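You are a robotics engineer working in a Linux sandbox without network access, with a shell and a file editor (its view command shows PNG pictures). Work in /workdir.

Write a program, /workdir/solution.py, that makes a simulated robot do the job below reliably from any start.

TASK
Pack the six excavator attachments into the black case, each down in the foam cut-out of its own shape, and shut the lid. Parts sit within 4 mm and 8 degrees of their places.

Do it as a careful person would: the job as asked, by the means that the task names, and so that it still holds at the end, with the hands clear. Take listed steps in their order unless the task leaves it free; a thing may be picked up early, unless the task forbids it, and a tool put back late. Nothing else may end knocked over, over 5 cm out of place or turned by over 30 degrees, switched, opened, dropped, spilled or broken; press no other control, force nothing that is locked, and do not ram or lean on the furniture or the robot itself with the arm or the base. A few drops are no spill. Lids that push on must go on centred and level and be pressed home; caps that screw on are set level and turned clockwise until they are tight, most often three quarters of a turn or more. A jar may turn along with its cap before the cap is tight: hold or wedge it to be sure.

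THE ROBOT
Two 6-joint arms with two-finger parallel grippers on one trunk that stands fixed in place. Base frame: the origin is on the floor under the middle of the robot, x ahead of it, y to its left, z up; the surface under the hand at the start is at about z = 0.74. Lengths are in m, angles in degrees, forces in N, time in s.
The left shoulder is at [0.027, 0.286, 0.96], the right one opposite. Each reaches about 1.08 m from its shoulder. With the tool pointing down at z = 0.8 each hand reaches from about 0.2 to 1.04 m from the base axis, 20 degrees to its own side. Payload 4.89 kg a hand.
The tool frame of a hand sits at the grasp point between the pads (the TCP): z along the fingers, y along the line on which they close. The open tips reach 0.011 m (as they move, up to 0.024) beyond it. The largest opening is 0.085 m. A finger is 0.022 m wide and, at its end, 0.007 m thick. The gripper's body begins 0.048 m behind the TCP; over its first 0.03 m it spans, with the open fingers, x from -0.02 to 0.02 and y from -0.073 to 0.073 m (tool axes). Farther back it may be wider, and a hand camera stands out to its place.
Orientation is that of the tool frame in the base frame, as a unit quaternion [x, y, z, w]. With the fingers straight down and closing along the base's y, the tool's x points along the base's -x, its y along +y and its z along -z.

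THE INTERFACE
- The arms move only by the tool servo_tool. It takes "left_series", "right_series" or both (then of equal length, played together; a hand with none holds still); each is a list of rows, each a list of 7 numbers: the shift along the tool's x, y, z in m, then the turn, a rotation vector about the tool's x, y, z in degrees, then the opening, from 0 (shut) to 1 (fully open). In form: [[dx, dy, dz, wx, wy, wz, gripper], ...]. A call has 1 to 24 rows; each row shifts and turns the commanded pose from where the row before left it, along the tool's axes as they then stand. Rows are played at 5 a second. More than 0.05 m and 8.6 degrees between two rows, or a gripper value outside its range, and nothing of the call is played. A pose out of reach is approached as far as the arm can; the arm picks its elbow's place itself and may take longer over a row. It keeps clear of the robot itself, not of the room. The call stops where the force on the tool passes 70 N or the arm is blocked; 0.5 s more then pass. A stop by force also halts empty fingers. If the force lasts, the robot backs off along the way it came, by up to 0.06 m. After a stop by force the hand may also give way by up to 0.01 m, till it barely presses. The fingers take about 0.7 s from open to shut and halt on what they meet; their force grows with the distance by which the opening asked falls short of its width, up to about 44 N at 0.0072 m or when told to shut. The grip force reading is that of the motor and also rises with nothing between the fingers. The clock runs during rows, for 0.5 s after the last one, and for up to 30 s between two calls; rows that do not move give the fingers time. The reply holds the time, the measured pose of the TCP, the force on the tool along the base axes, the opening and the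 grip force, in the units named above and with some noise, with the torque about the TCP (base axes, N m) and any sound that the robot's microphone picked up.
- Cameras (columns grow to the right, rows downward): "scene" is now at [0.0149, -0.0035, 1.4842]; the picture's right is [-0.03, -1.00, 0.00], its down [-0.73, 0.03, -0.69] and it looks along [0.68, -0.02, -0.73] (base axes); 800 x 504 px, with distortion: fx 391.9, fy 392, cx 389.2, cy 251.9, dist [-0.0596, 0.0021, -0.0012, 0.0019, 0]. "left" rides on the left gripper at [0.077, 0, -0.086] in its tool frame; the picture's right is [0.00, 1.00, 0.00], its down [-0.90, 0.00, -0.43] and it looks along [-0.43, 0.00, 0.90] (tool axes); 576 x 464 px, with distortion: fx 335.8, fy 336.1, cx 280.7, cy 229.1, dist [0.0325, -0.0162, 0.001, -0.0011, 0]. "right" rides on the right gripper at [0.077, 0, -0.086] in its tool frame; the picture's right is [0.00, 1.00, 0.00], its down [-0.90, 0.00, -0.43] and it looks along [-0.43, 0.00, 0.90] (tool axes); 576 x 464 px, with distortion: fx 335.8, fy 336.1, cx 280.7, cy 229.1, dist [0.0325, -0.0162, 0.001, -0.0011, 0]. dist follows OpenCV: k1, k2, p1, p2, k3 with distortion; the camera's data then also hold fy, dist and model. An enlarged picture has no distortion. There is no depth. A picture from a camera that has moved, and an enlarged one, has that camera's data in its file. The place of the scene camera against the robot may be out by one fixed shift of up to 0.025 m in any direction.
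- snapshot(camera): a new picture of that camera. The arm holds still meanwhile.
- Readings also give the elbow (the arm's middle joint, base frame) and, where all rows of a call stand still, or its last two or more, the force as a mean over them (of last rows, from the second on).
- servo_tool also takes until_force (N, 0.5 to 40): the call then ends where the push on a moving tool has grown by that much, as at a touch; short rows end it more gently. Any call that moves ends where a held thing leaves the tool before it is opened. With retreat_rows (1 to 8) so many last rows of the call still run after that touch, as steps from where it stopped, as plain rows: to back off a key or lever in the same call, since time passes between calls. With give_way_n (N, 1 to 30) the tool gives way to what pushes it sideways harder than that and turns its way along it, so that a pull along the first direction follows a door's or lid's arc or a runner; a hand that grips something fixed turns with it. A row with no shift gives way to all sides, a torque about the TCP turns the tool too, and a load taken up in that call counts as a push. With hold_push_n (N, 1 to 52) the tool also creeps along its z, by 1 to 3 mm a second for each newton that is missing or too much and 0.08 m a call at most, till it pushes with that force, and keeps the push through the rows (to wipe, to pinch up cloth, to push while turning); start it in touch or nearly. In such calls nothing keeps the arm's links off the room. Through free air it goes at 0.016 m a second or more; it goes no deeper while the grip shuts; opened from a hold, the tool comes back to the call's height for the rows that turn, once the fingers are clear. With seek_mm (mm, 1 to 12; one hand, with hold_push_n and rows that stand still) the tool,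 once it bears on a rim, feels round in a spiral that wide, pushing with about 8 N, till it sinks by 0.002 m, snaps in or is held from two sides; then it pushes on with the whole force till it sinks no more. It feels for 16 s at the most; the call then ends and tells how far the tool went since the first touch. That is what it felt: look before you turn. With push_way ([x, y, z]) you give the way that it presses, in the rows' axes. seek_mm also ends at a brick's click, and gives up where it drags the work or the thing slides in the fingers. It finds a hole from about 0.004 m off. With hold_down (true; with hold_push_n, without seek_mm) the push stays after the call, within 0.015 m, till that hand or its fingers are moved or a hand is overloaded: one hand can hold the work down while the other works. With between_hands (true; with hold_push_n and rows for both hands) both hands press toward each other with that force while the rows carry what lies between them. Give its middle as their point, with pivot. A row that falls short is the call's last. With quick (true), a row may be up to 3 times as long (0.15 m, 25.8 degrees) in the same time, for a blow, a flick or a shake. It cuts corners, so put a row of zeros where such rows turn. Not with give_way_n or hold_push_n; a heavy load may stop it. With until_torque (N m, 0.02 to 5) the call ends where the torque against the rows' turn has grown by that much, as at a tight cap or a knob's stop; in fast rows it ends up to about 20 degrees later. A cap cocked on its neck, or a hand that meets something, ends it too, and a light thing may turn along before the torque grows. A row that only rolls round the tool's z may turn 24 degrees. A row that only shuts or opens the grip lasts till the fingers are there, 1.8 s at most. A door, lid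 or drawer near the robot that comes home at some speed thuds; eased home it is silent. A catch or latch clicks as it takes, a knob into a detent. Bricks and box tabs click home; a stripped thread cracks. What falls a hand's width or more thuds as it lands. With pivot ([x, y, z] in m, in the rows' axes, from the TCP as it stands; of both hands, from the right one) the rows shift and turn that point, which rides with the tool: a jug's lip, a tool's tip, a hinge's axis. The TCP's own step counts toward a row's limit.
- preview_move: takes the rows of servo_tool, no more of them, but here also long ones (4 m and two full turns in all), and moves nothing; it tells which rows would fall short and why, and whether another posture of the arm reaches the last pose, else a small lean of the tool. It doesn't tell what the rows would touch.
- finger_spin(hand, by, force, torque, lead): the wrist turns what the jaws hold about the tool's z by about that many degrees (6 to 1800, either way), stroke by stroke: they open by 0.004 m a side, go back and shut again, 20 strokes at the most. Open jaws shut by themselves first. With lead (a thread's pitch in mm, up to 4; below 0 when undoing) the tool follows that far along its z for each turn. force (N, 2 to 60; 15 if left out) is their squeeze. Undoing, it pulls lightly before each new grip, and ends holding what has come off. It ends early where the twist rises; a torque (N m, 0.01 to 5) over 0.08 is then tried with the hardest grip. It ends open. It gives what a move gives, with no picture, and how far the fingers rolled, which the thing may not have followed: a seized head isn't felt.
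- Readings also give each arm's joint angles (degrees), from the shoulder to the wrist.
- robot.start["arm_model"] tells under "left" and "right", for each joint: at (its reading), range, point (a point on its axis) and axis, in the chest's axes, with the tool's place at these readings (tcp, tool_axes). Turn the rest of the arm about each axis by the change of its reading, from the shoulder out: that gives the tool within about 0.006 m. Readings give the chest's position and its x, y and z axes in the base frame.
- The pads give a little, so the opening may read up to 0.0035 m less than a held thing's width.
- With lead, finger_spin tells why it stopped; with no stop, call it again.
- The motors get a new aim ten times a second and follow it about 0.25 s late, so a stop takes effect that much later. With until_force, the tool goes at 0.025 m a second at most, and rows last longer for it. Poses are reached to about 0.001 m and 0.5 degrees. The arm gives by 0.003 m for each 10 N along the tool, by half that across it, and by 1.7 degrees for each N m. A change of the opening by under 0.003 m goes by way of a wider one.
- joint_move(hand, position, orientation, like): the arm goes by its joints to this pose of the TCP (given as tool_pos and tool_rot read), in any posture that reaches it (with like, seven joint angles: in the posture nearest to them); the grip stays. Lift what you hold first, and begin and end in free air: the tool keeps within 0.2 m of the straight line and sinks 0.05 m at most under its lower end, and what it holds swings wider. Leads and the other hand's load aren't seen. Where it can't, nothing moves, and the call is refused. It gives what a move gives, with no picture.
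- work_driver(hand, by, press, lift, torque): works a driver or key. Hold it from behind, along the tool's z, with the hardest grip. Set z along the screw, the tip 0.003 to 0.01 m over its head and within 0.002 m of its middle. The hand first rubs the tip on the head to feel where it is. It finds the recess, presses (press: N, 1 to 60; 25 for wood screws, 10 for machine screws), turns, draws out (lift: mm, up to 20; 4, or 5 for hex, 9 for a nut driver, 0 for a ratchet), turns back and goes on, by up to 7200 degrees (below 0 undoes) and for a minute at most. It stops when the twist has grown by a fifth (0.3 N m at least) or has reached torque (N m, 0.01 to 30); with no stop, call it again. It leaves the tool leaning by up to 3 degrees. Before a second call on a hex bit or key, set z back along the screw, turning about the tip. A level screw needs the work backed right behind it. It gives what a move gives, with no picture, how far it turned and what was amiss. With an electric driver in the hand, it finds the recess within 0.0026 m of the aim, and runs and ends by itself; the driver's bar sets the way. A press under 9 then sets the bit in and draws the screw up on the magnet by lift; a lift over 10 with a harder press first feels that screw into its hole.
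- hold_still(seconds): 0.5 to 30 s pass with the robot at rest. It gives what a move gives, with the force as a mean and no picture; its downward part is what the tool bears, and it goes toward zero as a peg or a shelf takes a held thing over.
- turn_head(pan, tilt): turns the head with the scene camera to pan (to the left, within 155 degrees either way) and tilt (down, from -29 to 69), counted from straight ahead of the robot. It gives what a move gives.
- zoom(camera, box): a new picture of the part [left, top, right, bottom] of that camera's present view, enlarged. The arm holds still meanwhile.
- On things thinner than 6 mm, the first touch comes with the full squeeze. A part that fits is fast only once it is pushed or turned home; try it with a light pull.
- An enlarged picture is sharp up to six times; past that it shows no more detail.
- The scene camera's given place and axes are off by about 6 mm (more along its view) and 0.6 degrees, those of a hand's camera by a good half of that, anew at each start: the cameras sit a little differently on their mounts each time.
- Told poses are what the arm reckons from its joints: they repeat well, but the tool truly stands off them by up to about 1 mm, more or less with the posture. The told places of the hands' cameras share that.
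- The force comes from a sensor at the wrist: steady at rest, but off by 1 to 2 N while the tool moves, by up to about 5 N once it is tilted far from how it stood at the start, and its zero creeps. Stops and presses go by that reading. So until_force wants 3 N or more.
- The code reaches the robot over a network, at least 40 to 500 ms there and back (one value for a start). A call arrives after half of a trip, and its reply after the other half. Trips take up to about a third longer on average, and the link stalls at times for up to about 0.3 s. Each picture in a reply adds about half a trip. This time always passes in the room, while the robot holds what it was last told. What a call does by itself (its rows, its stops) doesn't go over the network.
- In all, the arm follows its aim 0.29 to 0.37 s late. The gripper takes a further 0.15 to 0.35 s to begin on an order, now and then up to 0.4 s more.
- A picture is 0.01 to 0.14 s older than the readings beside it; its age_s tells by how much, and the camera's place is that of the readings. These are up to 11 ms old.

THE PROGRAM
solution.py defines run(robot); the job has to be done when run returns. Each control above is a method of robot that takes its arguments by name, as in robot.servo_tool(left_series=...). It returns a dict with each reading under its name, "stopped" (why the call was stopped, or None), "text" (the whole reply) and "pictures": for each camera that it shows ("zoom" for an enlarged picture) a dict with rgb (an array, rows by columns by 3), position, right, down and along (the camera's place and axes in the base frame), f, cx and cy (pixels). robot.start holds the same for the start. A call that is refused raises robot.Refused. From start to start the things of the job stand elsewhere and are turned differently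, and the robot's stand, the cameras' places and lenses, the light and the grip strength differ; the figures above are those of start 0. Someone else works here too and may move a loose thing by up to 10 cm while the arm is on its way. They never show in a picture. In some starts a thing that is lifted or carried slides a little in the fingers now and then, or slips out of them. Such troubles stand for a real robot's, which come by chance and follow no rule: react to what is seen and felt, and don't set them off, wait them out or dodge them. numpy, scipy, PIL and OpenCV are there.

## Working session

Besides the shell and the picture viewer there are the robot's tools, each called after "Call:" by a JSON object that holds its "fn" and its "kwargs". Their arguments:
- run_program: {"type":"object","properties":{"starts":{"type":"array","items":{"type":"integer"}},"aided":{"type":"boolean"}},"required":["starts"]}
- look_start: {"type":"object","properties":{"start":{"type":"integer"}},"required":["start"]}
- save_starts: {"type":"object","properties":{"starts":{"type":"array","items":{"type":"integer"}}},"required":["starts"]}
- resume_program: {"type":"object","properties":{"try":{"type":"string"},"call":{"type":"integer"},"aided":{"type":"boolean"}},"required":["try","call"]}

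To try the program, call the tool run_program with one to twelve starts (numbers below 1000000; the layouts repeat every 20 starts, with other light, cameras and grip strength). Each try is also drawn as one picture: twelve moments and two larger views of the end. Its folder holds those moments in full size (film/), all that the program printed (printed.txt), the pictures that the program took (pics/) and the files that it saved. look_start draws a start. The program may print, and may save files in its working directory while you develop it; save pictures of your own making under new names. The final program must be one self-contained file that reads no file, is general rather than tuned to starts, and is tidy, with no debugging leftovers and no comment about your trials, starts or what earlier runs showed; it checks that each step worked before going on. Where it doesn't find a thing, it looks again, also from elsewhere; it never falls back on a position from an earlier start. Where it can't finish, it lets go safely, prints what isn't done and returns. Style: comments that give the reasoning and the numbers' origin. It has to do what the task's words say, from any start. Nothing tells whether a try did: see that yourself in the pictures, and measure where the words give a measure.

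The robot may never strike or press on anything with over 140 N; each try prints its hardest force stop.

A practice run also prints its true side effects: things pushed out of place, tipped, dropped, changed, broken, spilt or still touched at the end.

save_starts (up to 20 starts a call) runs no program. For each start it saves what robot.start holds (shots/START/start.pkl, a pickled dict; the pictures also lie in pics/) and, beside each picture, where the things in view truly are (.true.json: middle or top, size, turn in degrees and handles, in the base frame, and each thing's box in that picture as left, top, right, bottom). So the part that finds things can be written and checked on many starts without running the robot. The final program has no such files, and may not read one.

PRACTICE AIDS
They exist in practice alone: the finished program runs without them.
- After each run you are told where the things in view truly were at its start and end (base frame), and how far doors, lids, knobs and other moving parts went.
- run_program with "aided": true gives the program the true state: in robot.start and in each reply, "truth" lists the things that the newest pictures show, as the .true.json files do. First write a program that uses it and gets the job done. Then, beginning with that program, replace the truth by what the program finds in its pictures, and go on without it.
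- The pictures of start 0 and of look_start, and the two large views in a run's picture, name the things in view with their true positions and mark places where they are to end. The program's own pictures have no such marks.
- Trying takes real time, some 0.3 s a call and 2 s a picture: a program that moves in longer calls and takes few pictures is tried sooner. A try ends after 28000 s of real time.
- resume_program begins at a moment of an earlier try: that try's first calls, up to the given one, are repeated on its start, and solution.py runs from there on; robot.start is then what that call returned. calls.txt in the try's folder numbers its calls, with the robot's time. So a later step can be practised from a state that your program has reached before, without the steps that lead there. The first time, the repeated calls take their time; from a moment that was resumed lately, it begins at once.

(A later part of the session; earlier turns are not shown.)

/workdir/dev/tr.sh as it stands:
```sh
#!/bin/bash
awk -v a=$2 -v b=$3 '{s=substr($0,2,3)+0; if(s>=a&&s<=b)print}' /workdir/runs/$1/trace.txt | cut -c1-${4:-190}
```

```bash
cd /workdir && dev/tr.sh 024_start19 196 230 210 | grep "CHOOSE\|uf\|PRINT\|AGAIN\|ROUTE" | cut -c1-190 | head -50; echo; dev/tr.sh 024_start1 296 322 200 | grep -v "fit best_fit\|SEATED\|fit seated\|view" | head -50
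```

```text
[196  568.7]    servo left 8 uf None pos [0.6092, -0.1889, 0.83] F [0.7, 0.1, 0.2] op 0.0619 0.0  
[196  568.7] CHOOSE breaker ('left', 2, 9.5, '(629.5 274.1 783.2 yaw 141.1 tilt 5.0)', '(538.3 25.2 795.4 yaw -164.2 tilt 5.0)', False)
[197  576.3]    servo left 4 uf None pos [0.6093, -0.1889, 0.83] F [-0.1, -0.8, 0.6] op 0.0479 0.0  
[198  582.5]    servo left 24 uf None pos [0.4704, 0.247, 0.8305] F [-0.9, 0.8, 0.2] op 0.0479 0.0  
[199  584.3]    servo left 5 uf None pos [0.633, 0.2709, 0.8378] F [-0.2, 0.5, 0.2] op 0.0479 0.0  
[200  584.3]   AGAIN breaker ('(653.9 254.6 740.1 yaw -39.1 tilt 0.3)', 0, [654.0, 255.0, 757.0]) ([0.653, 0.256, 0.756], -39.0, 0, None)
[200  584.3] CHOOSE breaker ('left', 2, 7.5, '(629.8 274.3 783.1 yaw 140.9 tilt 4.8)', '(538.3 25.2 795.4 yaw -164.2 tilt 5.0)', False)
[201  591.3]    servo left 2 uf None pos [0.6337, 0.271, 0.8379] F [0.3, 1.0, 0.5] op 0.0479 0.1  
[202  594.6]    servo left 3 uf 6 pos [0.6298, 0.2733, 0.7831] F [0.4, 0.1, 0.6] op 0.0479 0.0  
[204  597.3]    servo left 4 uf None pos [0.6297, 0.2734, 0.7834] F [1.2, 0.6, 0.3] op 0.0339 21.6  
[204  597.3]   ROUTE n 10 cost 2.4 top 850
[205  610.0]    servo left 4 uf None pos [0.6297, 0.2736, 0.803] F [0.2, 1.4, -3.1] op 0.0339 21.3  
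[206  613.3]    servo left 11 uf None pos [0.804, 0.2344, 0.8082] F [0.4, 0.7, 0.7] op 0.0 17.4 stopped in row 11 (left hand): the held thing left the tool; the commanded  
[207  614.8]    servo left 3 uf None pos [0.8031, 0.235, 0.8483] F [0.0, 1.3, 0.3] op 0.0 17.8  
[207  614.8] PRINT Setback: the breaker slipped out
[208  619.6]    servo left 18 uf None pos [0.7291, 0.0542, 1.0074] F [0.2, 1.0, 0.6] op 0.0 18.2  
[211  625.1]    servo left 10 uf None pos [0.7644, 0.2833, 0.9179] F [0.1, 0.6, 0.5] op 0.0 17.6  
[213  631.4]    servo left 24 uf None pos [0.7736, 0.2656, 0.9237] F [0.1, 1.0, 0.4] op 0.0 17.7  
[214  632.7]    servo left 2 uf None pos [0.7671, 0.2598, 0.9226] F [0.2, 0.7, 0.6] op 0.0 17.6  
[216  636.6]    servo left 13 uf None pos [0.7198, 0.2725, 0.9228] F [0.9, 0.6, 0.9] op 0.0 18.5  
[217  636.6] CHOOSE breaker ('left', 2, 13.9, '(745.5 246.2 785.1 yaw 142.3 tilt 19.8)', '(546.4 -281.2 784.6 yaw 135.0 tilt 20.0)', True)
[218  668.7]    servo left 4 uf None pos [0.7198, 0.2725, 0.9228] F [0.9, -0.1, 0.5] op 0.0476 0.1  
[219  674.6]    servo left 24 uf None pos [0.7164, 0.2722, 0.8477] F [0.0, 0.2, 1.3] op 0.0476 0.1  
[220  676.3]    servo left 4 uf None pos [0.7302, 0.2577, 0.8367] F [0.2, -0.1, 1.5] op 0.0476 0.1  
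[221  676.3]   AGAIN breaker ('(774.4 224.0 740.0 yaw -37.6 tilt 0.2)', 0, [774.0, 224.0, 757.0]) ([0.773, 0.225, 0.756], -38.0, 0, None)
[221  676.3] CHOOSE breaker ('left', 2, 11.8, '(745.7 246.2 784.6 yaw 142.4 tilt 20.2)', '(546.4 -281.2 784.6 yaw 135.0 tilt 20.0)', True)
[222  682.9]    servo left 2 uf None pos [0.7304, 0.2577, 0.8355] F [1.3, 0.1, 0.9] op 0.0476 0.2  
[223  686.2]    servo left 3 uf 6 pos [0.7451, 0.2454, 0.7841] F [0.0, -0.4, 1.3] op 0.0476 0.1  
[225  688.7]    servo left 4 uf None pos [0.7452, 0.2457, 0.7843] F [0.7, 0.0, 1.3] op 0.0339 22.3  
[225  688.7]   ROUTE n 8 cost 1.7 top 846
[226  697.3]    servo left 4 uf None pos [0.7449, 0.2457, 0.8043] F [0.8, -0.2, -2.8] op 0.0339 22.1  
[227  703.0]    servo left 24 uf None pos [0.8586, -0.0882, 0.8481] F [1.2, 0.0, -3.0] op 0.0339 22.0  
[228  706.1]    servo left 18 uf None pos [0.698, -0.2556, 0.8125] F [1.6, 0.0, 0.8] op 0.0 17.6 stopped in row 12 (left hand): the held thing left the tool; the commanded  
[229  707.6]    servo left 3 uf None pos [0.6996, -0.255, 0.853] F [1.4, -0.5, 1.3] op 0.0 17.6  
[229  707.6] PRINT Setback: the breaker slipped out
[230  711.4]    servo left 14 uf None pos [0.7292, 0.0519, 1.007] F [0.7, 0.1, 0.9] op 0.0 18.0  

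[296  863.4]    servo right 2 uf 5 pos [0.7576, -0.1448, 0.8221] F [-0.9, 0.6, -5.5] op 0.034 38.9  
[297  866.0]    servo right 16 uf 5 pos [0.7576, -0.1453, 0.8147] F [-0.6, 0.8, -4.9] op 0.034 39.3 stopped in row 9 (right hand): the force on the tool changed by as much as  
[298  867.3]    servo right 2 uf None pos [0.7579, -0.1443, 0.822] F [-0.3, 1.0, -5.8] op 0.034 39.1  
[299  867.3]   hold change [1.0 -0.6 -0.4 -0.0 -1.7 -0.0] n 1 sup 0.74
[299  867.3]   follow [1.2 -0.1 0.3 -0.1 0.1 -0.1] n 1 sup 0.79
[300  869.5]    servo right 2 uf 5 pos [0.7573, -0.1474, 0.8231] F [-0.6, 1.1, -5.3] op 0.034 39.2  
[301  871.5]    servo right 16 uf 5 pos [0.7576, -0.1476, 0.819] F [-0.3, 0.9, -5.1] op 0.034 38.9 stopped in row 6 (right hand): the force on the tool changed by as much as  
[302  872.8]    servo right 2 uf None pos [0.7575, -0.1474, 0.8235] F [-0.9, 1.2, -5.4] op 0.034 38.7  
[303  872.8]   hold change [-0.2 0.1 -0.3 0.0 0.6 0.0] n 1 sup 0.87
[303  872.8]   follow [1.4 -0.1 0.3 -0.1 0.1 -0.1] n 1 sup 0.78
[304  874.9]    servo right 2 uf 5 pos [0.7567, -0.1467, 0.8234] F [-1.5, 0.6, -5.0] op 0.034 38.6  
[305  877.6]    servo right 16 uf 5 pos [0.7571, -0.1452, 0.8156] F [0.5, 3.3, -4.9] op 0.034 39.3 stopped in row 9 (right hand): the force on the tool changed by as much as  
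[306  879.0]    servo right 2 uf None pos [0.7572, -0.1473, 0.8224] F [-0.7, 1.3, -5.9] op 0.034 38.4  
[307  879.0]   hold change [0.6 -0.1 0.1 0.2 -1.9 -0.1] n 1 sup 0.88
[307  879.0]   follow [1.1 -0.1 0.2 -0.1 0.1 -0.1] n 1 sup 0.81
[308  881.1]    servo right 2 uf 5 pos [0.759, -0.1489, 0.8233] F [-0.4, 0.8, -5.0] op 0.034 38.8  
[309  883.4]    servo right 17 uf 5 pos [0.7591, -0.1479, 0.8177] F [-0.7, 0.9, -5.1] op 0.034 38.5 stopped in row 7 (right hand): the force on the tool changed by as much as  
[310  884.7]    servo right 2 uf None pos [0.759, -0.1483, 0.8226] F [-0.5, 0.9, -5.4] op 0.034 39.4  
[310  884.7]   ROUTE n 3 cost 0.6 top 843
[311  891.4]    servo right 4 uf None pos [0.7592, -0.1477, 0.843] F [-0.5, 0.6, -5.4] op 0.034 38.4  
[312  894.3]    servo right 10 uf None pos [0.7342, -0.3635, 0.8116] F [-0.4, 0.4, -5.4] op 0.034 38.7  
[313  897.7]    servo right 16 uf 5 pos [0.7347, -0.3631, 0.7928] F [-1.1, 0.3, -4.4] op 0.034 38.9 stopped in row 12 (right hand): the force on the tool changed by as much as 
[314  900.1]    servo right 4 uf None pos [0.7347, -0.3631, 0.7928] F [-1.0, 0.6, -1.6] op 0.0425 0.2  
[315  902.7]    servo right 8 uf None pos [0.734, -0.3442, 0.8448] F [-0.9, 0.2, -2.3] op 0.0425 0.0  
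[315  902.7] PRINT Setback: the breaker does not go into its cut-out
[315  902.7] CHOOSE breaker ('right', 2, 8.2, '(734.9 -387.8 784.5 yaw -89.7 tilt 20.0)', '(745.5 -184.2 796.7 yaw -108.0 tilt 20.0)', False)
[316  905.0]    servo right 4 uf None pos [0.7341, -0.3442, 0.8448] F [-0.6, 0.2, -2.0] op 0.0476 0.0  
[317  910.8]    servo right 24 uf None pos [0.7346, -0.4068, 0.8366] F [0.4, 1.0, 1.1] op 0.0476 0.0  
[318  910.8]   sight 86 breaker (733.8 -365.3 740.2 yaw 89.8 tilt 0.1) 1.50/0.94 ([0.735, -0.366, 0.756], 90.0, 0, None)
[318  910.8]   AGAIN breaker ('(733.8 -365.3 740.2 yaw 89.8 tilt 0.1)', 0, [734.0, -365.0, 757.0]) ([0.735, -0.366, 0.756], 90.0, 0, None)
[318  910.8] CHOOSE breaker ('right', 2, 6.2, '(733.7 -401.4 784.9 yaw -90.2 tilt 20.0)', '(745.5 -184.2 796.7 yaw -108.0 tilt 20.0)', False)
[319  913.7]    servo right 2 uf None pos [0.7333, -0.4202, 0.8367] F [0.2, 1.2, 1.0] op 0.0476 0.1  
[320  917.1]    servo right 3 uf 6 pos [0.7334, -0.402, 0.7851] F [0.4, 0.5, 1.6] op 0.0476 0.2  
[321  917.1]   fit take breaker sup 0.91 n 825 (733.7 -364.8 740.1 yaw 89.9 tilt 0.2) moved [0.5 0.1 -0.1 0.1 -0.2 0.1]
[322  920.0]    servo right 4 uf None pos [0.7334, -0.402, 0.7854] F [0.1, 1.6, 2.8] op 0.034 39.3  
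[322  920.0]   ROUTE n 4 cost 0.6 top 830
```

```bash
cd /workdir && ls && wc -l src/*.py && cat dev/build.sh && cat src/00_head.py && cat src/10_geometry.py
```

```text
__pycache__
dev
pics
runs
shots
solution.py
src
src_v1
src_v2
src_v3
src_v4
src_v5
start0
tmp
     1 src/00_head.py
   329 src/10_geometry.py
   487 src/20_vision.py
   196 src/30_arm.py
   233 src/40_motion.py
   637 src/50_job.py
  1883 total
#!/bin/bash
cd /workdir
if [ "$1" = final ]; then cat src/*.py > solution.py; else cat src/*.py dev/debug.py $1 > solution.py; fi
python3 -m py_compile solution.py && wc -l solution.py
"""Packs six excavator attachments into their foam cut-outs and shuts the case."""
import itertools
from collections import Counter, defaultdict, namedtuple
from contextlib import suppress
from functools import lru_cache, partial

import cv2
import numpy as np
from numpy.lib.stride_tricks import sliding_window_view
from scipy.optimize import least_squares
from scipy.sparse import csr_matrix
from scipy.sparse.csgraph import dijkstra
from scipy.spatial import ConvexHull, cKDTree
from scipy.spatial.transform import Rotation

MM = 0.001
HANDS = ("left", "right")
TABLE_Z = 0.74  # from the job's description; the case's measured foot refines it


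# ------------------------------------------------------------------ frames

def frame(R=None, p=(0, 0, 0)):
    T = np.eye(4)
    T[:3, 3] = p
    if R is not None:
        T[:3, :3] = R
    return T


def shift(x=0.0, y=0.0, z=0.0):
    return frame(p=(x, y, z))


def turn(axis, degrees):
    return frame(Rotation.from_euler(axis, degrees, degrees=True).as_matrix())


def flat(x, y, z, yaw):
    return shift(x, y, z) @ turn("z", yaw)


def twist(v):
    """The frame for six small numbers: a shift in m and a rotation vector in rad."""
    return frame(Rotation.from_rotvec(v[3:]).as_matrix(), v[:3])


def untwist(T):
    return np.r_[T[:3, 3], Rotation.from_matrix(T[:3, :3]).as_rotvec()]


def inv(T):
    return frame(T[:3, :3].T, -T[:3, :3].T @ T[:3, 3])


def carry(T, points):
    return np.asarray(points) @ T[:3, :3].T + T[:3, 3]


def unit(v):
    return v / np.maximum(np.linalg.norm(v, axis=-1, keepdims=True), 1e-12)


def yaw_of(T):
    return np.degrees(np.arctan2(T[1, 0], T[0, 0]))


def tilt_of(T):
    return np.degrees(np.arccos(np.clip(T[2, 2], -1, 1)))


def level(T, z):
    return flat(*T[:2, 3], z, yaw_of(T))


def wrap(degrees):
    return (degrees + 180) % 360 - 180


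def nearest(place, places):
    return min((np.linalg.norm(place - other) for other in places), default=np.inf)


def beyond(hull, points):
    """How far points lie outside a convex hull on the table; below 0 inside."""
    return (points[..., :2] @ hull.equations[:, :2].T + hull.equations[:, 2]).max(-1)


def sides(count):
    """Turns that take count directions, spread evenly over the sphere by the golden angle, to the z axis."""
    return np.array([turn("y", np.degrees(np.arccos(1 - (2 * k + 1) / count))) @ turn("z", 137.508 * k) for k in range(count)])


def apart(A, B):
    """Distance (m) and angle (degrees) between two frames."""
    cosine = (np.trace(A[:3, :3].T @ B[:3, :3]) - 1) / 2
    return np.linalg.norm(A[:3, 3] - B[:3, 3]), np.degrees(np.arccos(np.clip(cosine, -1, 1)))


# ------------------------------------------------------------------ shapes
# All sizes of things are in mm. They were measured by fitting these outlines
# to enlarged hand-camera pictures taken from many sides; good to about 0.3 mm.

def ring(x, y, r, n=12, start=0.0):
    a = np.radians(start + np.arange(n) * 360 / n)
    return np.c_[x + r * np.cos(a), y + r * np.sin(a)]


def rect(x0, x1, y0, y1):
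    return [(x0, y0), (x1, y0), (x1, y1), (x0, y1)]


def rounded(x0, x1, y0, y1, r=3.5):
    centres = [(x1 - r, y1 - r), (x0 + r, y1 - r), (x0 + r, y0 + r), (x1 - r, y0 + r)]
    return np.vstack([ring(x, y, r, 8, 90 * k)[:3] for k, (x, y) in enumerate(centres)])


def anticlockwise(outline):
    p = np.array(outline, float)
    q = np.roll(p, -1, 0)
    return p if (p[:, 0] * q[:, 1] - p[:, 1] * q[:, 0]).sum() > 0 else p[::-1]


def within(outline, points):
    a, b = outline, np.roll(outline, -1, 0)
    x, y = points[:, :1], points[:, 1:2]
    cross = a[:, 0] + (b[:, 0] - a[:, 0]) * (y - a[:, 1]) / (b[:, 1] - a[:, 1] + 1e-12)
    return (((a[:, 1] > y) != (b[:, 1] > y)) & (x < cross)).sum(1) % 2 == 1


def along_edges(A, B, step):
    """Points every step along the edges A-B: their edge numbers, places and directions."""
    counts = np.maximum(1, np.round(np.linalg.norm(B - A, axis=1) / step).astype(int))
    edge = np.repeat(np.arange(len(A)), counts)
    t = np.concatenate([(np.arange(n) + 0.5) / n for n in counts])
    return edge, A[edge] + (B - A)[edge] * t[:, None], unit(B - A)[edge]


class Prism:
    """A convex outline drawn out along an axis. Painted ones bear the part's own colour."""

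    def __init__(self, axis, lo, hi, outline, painted=True):
        p = anticlockwise(outline)
        n = len(p)
        d = np.roll(p, -1, 0) - p
        order = {"z": [0, 1, 2], "y": [0, 2, 1], "x": [2, 0, 1]}[axis]
        heights = np.repeat(sorted((lo, hi)), n)
        self.painted = painted
        self.corners = np.c_[np.r_[p, p], heights][:, order] * MM
        sides = unit(np.c_[d[:, 1], -d[:, 0], np.zeros(n)])
        self.normals = np.r_[sides, [[0, 0, -1], [0, 0, 1]]][:, order]
        self.offsets = (self.normals @ self.corners.T).max(1)
        i, j = np.arange(n), (np.arange(n) + 1) % n
        # Each edge: its two corners and the two faces that meet in it.
        self.edges = np.r_[np.c_[i, j, i, 0 * i + n], np.c_[i + n, j + n, i, 0 * i + n + 1], np.c_[j, j + n, i, j]]

    def crossing(self, points, eye, grow=0.0):
        """Where the lines from points (0) to eye (1) leave it; 0 for those that miss it."""
        room = self.offsets + grow - points @ self.normals.T
        rate = (eye - points) @ self.normals.T
        t = room / np.where(np.abs(rate) < 1e-12, 1e-12, rate)
        enter, leave = np.where(rate < -1e-12, t, 0).max(1), np.where(rate >= -1e-12, t, 1).min(1)
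        return np.where(enter < leave, leave, 0)


class Shape:
    """A thing made of prisms, with points along its edges for fitting it to pictures.
    contrast is that of a plain edge on it, in the square root of the brightness."""

    def __init__(self, prisms, step=1.2 * MM, contrast=0.035):
        self.prisms, self.contrast = prisms, contrast
        self.corners = np.vstack([p.corners for p in prisms])
        self.middle = (self.corners.min(0) + self.corners.max(0)) / 2
        self.radius = np.linalg.norm(self.corners - self.middle, axis=1).max()
        A, B = (np.vstack([p.corners[p.edges[:, k]] for p in prisms]) for k in (0, 1))
        edge, self.points, self.ways = along_edges(A, B, step)
        self.faces = [np.vstack([p.normals[p.edges[:, k]] for p in prisms])[edge] for k in (2, 3)]
        self.sharp = (self.faces[0] * self.faces[1]).sum(1) < 0.75  # facets of round things make no edge

    def hides(self, points, eye, grow):
        return np.any([prism.crossing(points, eye, grow) for prism in self.prisms], 0)

    def centre(self):
        """The centre of its volume, which stands in for that of its weight."""
        grid = self.middle + np.array(list(itertools.product(np.arange(-self.radius, self.radius, 2.5 * MM), repeat=3)))
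        return grid[np.any([(grid @ p.normals.T < p.offsets).all(1) for p in self.prisms], 0)].mean(0)

    def patches(self, eye):
        """Points 5 mm apart on a screen through its middle that faces eye: those where eye sees paint,
        those where it sees bare metal, and those up to 10 mm outside the outline."""
        across = np.linalg.svd([eye - self.middle])[2][1:]
        steps = np.arange(-self.radius - 0.012, self.radius + 0.012, 0.005)
        screen = self.middle + np.array(list(itertools.product(steps, steps))) @ across
        crossings = np.array([prism.crossing(2 * screen - eye, eye) for prism in self.prisms])
        hit, painted = crossings.any(0), np.array([prism.painted for prism in self.prisms])[crossings.argmax(0)]
        near = cv2.dilate(hit.reshape(len(steps), -1).astype(np.uint8), np.ones((5, 5))).ravel() > 0
        return screen[hit & painted], screen[hit & ~painted], screen[near & ~hit]

    def edges(self, eye):
        """The edges seen from eye: points, directions, weights, and the sign of their contrast (0: any)."""
        a, b = (((eye - self.points) * face).sum(1) > 0 for face in self.faces)
        i = np.flatnonzero((a != b) | (a & b & self.sharp))
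        i = i[~self.hides(self.points[i], eye, -0.3 * MM)]
        # Outlines show more surely than creases between two faces of one colour.
        return self.points[i], self.ways[i], np.where((a != b)[i], 1.0, 0.5), np.zeros(len(i))


def mirrored(half):
    return half + [(-x, z) for x, z in half[::-1]]


def bracket(middle, inner, outer, cheek, pins, painted=True):
    """Two cheeks, one over the other, with steel pins through them."""
    return ([Prism("z", middle + s * inner, middle + s * outer, cheek, painted) for s in (1, -1)]
            + [Prism("z", middle - outer - 1, middle + outer + 1, ring(x, y, 3.05), False) for x, y in pins])


BREAKER = Shape(
    bracket(16, 10.2, 13.7, rounded(-70.1, -56.9, -18.7, 18.7), [(-64.3, 11), (-64.3, -11)], False)
    + [Prism("z", 0.3, 31.7, rect(-56.9, -52.3, -21.9, 21.9), False),
       Prism("z", 1, 31, [(-52.3, 16.8), (9.4, 16.8), (29.6, 9.6), (29.6, -9.6), (9.4, -16.8), (-52.3, -16.8)]),
       Prism("x", 29.6, 35.7, ring(0, 16, 6.9), False),
       Prism("x", 35.7, 61.7, ring(0, 16, 4.1), False),
       Prism("y", -1, 1, [(61.7, 12), (70, 15), (70, 17), (61.7, 20)], False),
       Prism("z", 30, 32, rect(-38.4, -6.3, -6.1, 6.1), False)]
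    + [Prism("z", 30, 32.8, ring(x, y, 2.1, 6), False) for x in (-44.3, -22.4, 1.6) for y in (12, -12)])

RIPPER = Shape(
    bracket(16.2, 12.1, 15.7, rounded(-47, -34, -12.9, 22.7), [(-41.1, 15.9), (-41.1, -6.1)])
    + [Prism("z", 0.4, 32, rect(-34, -28.3, -14.9, 24.6)),
       Prism("z", 4.9, 27.5, [(-28.3, -7.1), (9.7, 3), (14.1, 21.8), (-28.3, 22.8)]),
       Prism("z", 4.9, 27.5, [(9.7, 3), (28.1, -4.1), (39.6, 7.7), (14.1, 21.8)]),
       Prism("z", 0.6, 31.8, [(-28.3, -3.3), (7.9, 6.5), (9.7, 17.9), (-28.3, 18.9)]),
       Prism("z", 9.4, 23, [(28.1, -4.1), (43.7, -24.9), (46.5, -23.2), (39.6, 7.7)], False)])

BUCKET = Shape(
    bracket(17, 8, 11.8, rounded(-36.5, -5.1, 19.1, 28.8, 3), [(-30.8, 24), (-10.8, 24)])
    + [Prism("z", 0.2, 33.8, [(-43.9, 0.1), (-39.9, -18.5), (-23.2, -29.2), (31.1, -29.2), (23.4, -16.4),
                              (-8.9, 19.1), (-33.6, 19.1)])]
    + [Prism("z", z - 3.4, z + 3.4, [(25.9, -29.3), (45, -28.7), (45, -27.7), (25.9, -23.2)])
       for z in (4.5, 17, 29.5)], contrast=0.02)  # dark grey hardly stands out from foam or shadow

COUPLER = Shape(
    bracket(15.8, 10.7, 15.3,
            [(-25.9, -10), (19.7, -10), (23, -9), (25, -6.6), (28.2, 1.7), (28.7, 5.4), (27.4, 8.4), (19, 17.5),
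             (15.8, 20), (12.2, 20.9), (-14.1, 20.9), (-17.5, 19.9), (-19.5, 17), (-28.6, -6.5), (-28.5, -9)],
            [(-11.1, 14), (10.9, 14)])
    + [Prism("z", 3.6, 28, [(-25.9, -10), (-23.9, -20.8), (-11.2, -20.8), (-15.1, -10)]),
       Prism("z", 3.6, 28, [(6.9, -10), (9, -20.8), (21.6, -20.8), (17.8, -10)]),
       Prism("z", 5.1, 26.5, rect(-19.5, 18.3, -6.6, 7.6), False)])

COMPACTOR = Shape(
    [Prism("y", -22.9, 22.9, mirrored([(29.9, 0.3), (36.8, 5.3), (36.1, 7.2)]), False),
     Prism("z", 31.4, 34.2, rect(-19.9, 19.9, -21.8, 21.8))]
    + [prism for s in (1, -1) for prism in (
        Prism("y", s * 18.9, s * 21.8, mirrored([(27.5, 9.1), (19.9, 34.2)])),
        Prism("y", s * 9.1, s * 12.8, rounded(-16.8, 16.8, 34.2, 46.1)),
        Prism("y", -13.8, 13.8, ring(s * 11, 40.3, 3.05), False))])

MAGNET = Shape([Prism("z", 2.6, 21.7, ring(0, 0, 27, 32)), Prism("z", 0, 2.6, ring(0, 0, 26.5, 32), False),
                Prism("z", 21, 36.8, ring(0, 0, 11.05, 20)), Prism("z", 36, 43, ring(0, 0, 4.05), False)])

# The case's frame: origin on the table under its middle, x along the hinge, y towards the hinge.
FLOOR, FOAM, RIM = 12.2, 27.9, 32.0  # heights of the cut-outs' floor, the foam's top and the rim
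RIM_OUTSIDE, RIM_INSIDE = (150.5, 105.5), (143.4, 98.5)  # half lengths
CUT_OUTS = {name: anticlockwise(outline) * MM for name, outline in {
    "breaker": [(-131.5, 35.3), (-127.9, 31.9), (-118.7, 31.9), (-118.7, 28.6), (-110.5, 28.6), (-110.5, 33.6),
                (-49.8, 33.6), (-28.5, 41), (-28.5, 43.6), (-22.5, 43.6), (-22.5, 46.6), (11.5, 46.6),
                (11.5, 57.5), (-22.5, 57.5), (-22.5, 60.5), (-28.5, 60.5), (-28.5, 63.1), (-49.8, 70.5),
                (-110.5, 70.5), (-110.5, 75.5), (-118.7, 75.5), (-118.7, 72.2), (-127.9, 72.2), (-131.5, 68.8)],
    "bucket": [(33.9, 49), (38.7, 29), (56.2, 18.3), (126.5, 18.9), (126.5, 22.4), (108.6, 26.7), (103.9, 34.3),
               (74.3, 66.8), (76.2, 69.4), (76.3, 76.1), (72.9, 79.5), (45.3, 79.5), (41.9, 76.6), (41.8, 69.8),
               (43.8, 67.1)],
    "ripper": [(-119.2, -84), (-115.8, -87.4), (-83.9, -87.4), (-80.8, -84), (-80.8, -74.6), (-78.6, -74.6),
               (-78.6, -65.5), (-86.9, -65.5), (-96.5, -29.1), (-89.9, -12), (-68.1, 4.7), (-71.5, 9.7),
               (-104, 2.3), (-118.5, -24.6), (-119.5, -65.5), (-121.5, -65.5), (-121.5, -74.6), (-119.2, -74.6)],
    "compactor": rect(-51.5, -2.5, -83.5, -6.5),
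    "magnet": ring(40, -55, 29.05, 16, 11.25),
    "coupler": [(91.6, -61.4), (93.7, -66.8), (120, -77), (124.4, -76.9), (124.9, -74.4), (136.5, -72.1),
                (136.5, -56.2), (125.6, -59.4), (125.6, -41.3), (136.5, -39.1), (136.5, -23.1), (125.6, -26.8),
                (123.7, -21.4), (110.6, -16.4), (105.4, -17.5), (93.7, -28.4), (91.6, -33.4)]}.items()}

# The lid's frame: origin on the hinge; at 0 degrees its axes are the case's.
HINGE = shift(0, 108 * MM, RIM * MM)
LID_OPEN = 100.0  # it rests on its stop
LID_FRONT, LID_THICK = -213.5, 37.5
LIP = (-25, 25, -225, LID_FRONT, 8, 12)  # the finger lip in the middle of the lid's front


def box(x0, x1, y0, y1, z0, z1):
    return Prism("z", z0, z1, rect(x0, x1, y0, y1))


LID = Shape([box(-150.5, 150.5, LID_FRONT, -2.5, 0, LID_THICK), box(*LIP)], 3 * MM)
# It is a shallow tray, and the fingers' knuckles may reach into it: top, four walls, lip and latches.
LID_BOXES = [box(-150.5, 150.5, LID_FRONT, -2.5, 24, LID_THICK), box(*LIP),
             box(-150.5, 150.5, LID_FRONT, -206, 0, 24), box(-150.5, 150.5, -10, -2.5, 0, 24),
             box(-150.5, -143, LID_FRONT, -2.5, 0, 24), box(143, 150.5, LID_FRONT, -2.5, 0, 24),
             box(-104, -78, -216.5, LID_FRONT, 0, 17), box(78, 104, -216.5, LID_FRONT, 0, 17)]
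BASE_BOXES = [box(-150.5, 150.5, -105.5, 105.5, 0, FOAM),
              box(-150.5, 150.5, -108.5, -98.5, 0, RIM), box(-150.5, 150.5, 98.5, 111, 0, RIM),
              box(-150.5, -143.4, -105.5, 105.5, 0, RIM), box(143.4, 150.5, -105.5, 105.5, 0, RIM)]
BASE = Shape(BASE_BOXES, 1.0)


def lid_frame(case, degrees=LID_OPEN):
    return case @ HINGE @ turn("x", -degrees)


# A grip in a part's frame (mm): where the middle between the fingertips goes, the direction in which
# the fingers close, the width between them, and a penalty for a less sure hold. The tips stay 19 mm
# or more over the part's foot, since the cut-outs are 15.7 mm deep and have no room for fingers.
Grip = namedtuple("Grip", "x y z direction width penalty")
# seat: where the part's outline has the same 1.5 mm of room all round in its cut-out.
# turns: the turns about its upright that leave it the same.
Part = namedtuple("Part", "name shape colour seat turns grips")
PARTS = [
    Part("compactor", COMPACTOR, "orange", flat(-27 * MM, -45 * MM, FLOOR * MM, 90), (0, 180),
         [Grip(0, 0, 22, 90, 43.6, 0), Grip(0, 0, 22, 0, 39.8, 2)]),
    Part("breaker", BREAKER, "yellow", flat(-59.8 * MM, 52.05 * MM, FLOOR * MM, 0), (0,),
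         [Grip(-16, 0, 19, 90, 33.6, 0), Grip(-2, 0, 19, 90, 33.6, 1), Grip(-32, 0, 19, 90, 33.6, 1)]),
    Part("bucket", BUCKET, "grey", flat(79.7 * MM, 49.2 * MM, FLOOR * MM, 0), (0,),
         [Grip(-15.5, -0.2, 19.5, 90, 58, 0), Grip(-16.2, -8.65, 21, 42.3, 48.3, 4)]),
    Part("ripper", RIPPER, "red", flat(-95.1 * MM, -38.8 * MM, FLOOR * MM, 90), (0,),
         [Grip(-31.1, 4.85, 19, 90, 39.5, 0), Grip(7.7, 10.8, 18.5, 88.7, 22.5, 1)]),
    Part("coupler", COUPLER, "blue", flat(114.1 * MM, -46.9 * MM, FLOOR * MM, 90), (0,),
         [Grip(1.7, 3.6, 20, -21.1, 50, 0), Grip(10.5, 0.05, 22, 90, 41.7, 2), Grip(-12.5, 0.05, 22, 90, 41.7, 2)]),
    Part("magnet", MAGNET, "green", flat(40 * MM, -55 * MM, FLOOR * MM, 0), tuple(range(0, 360, 30)),
         [Grip(0, 0, 27, 0, 22.1, 0)]),
]
```

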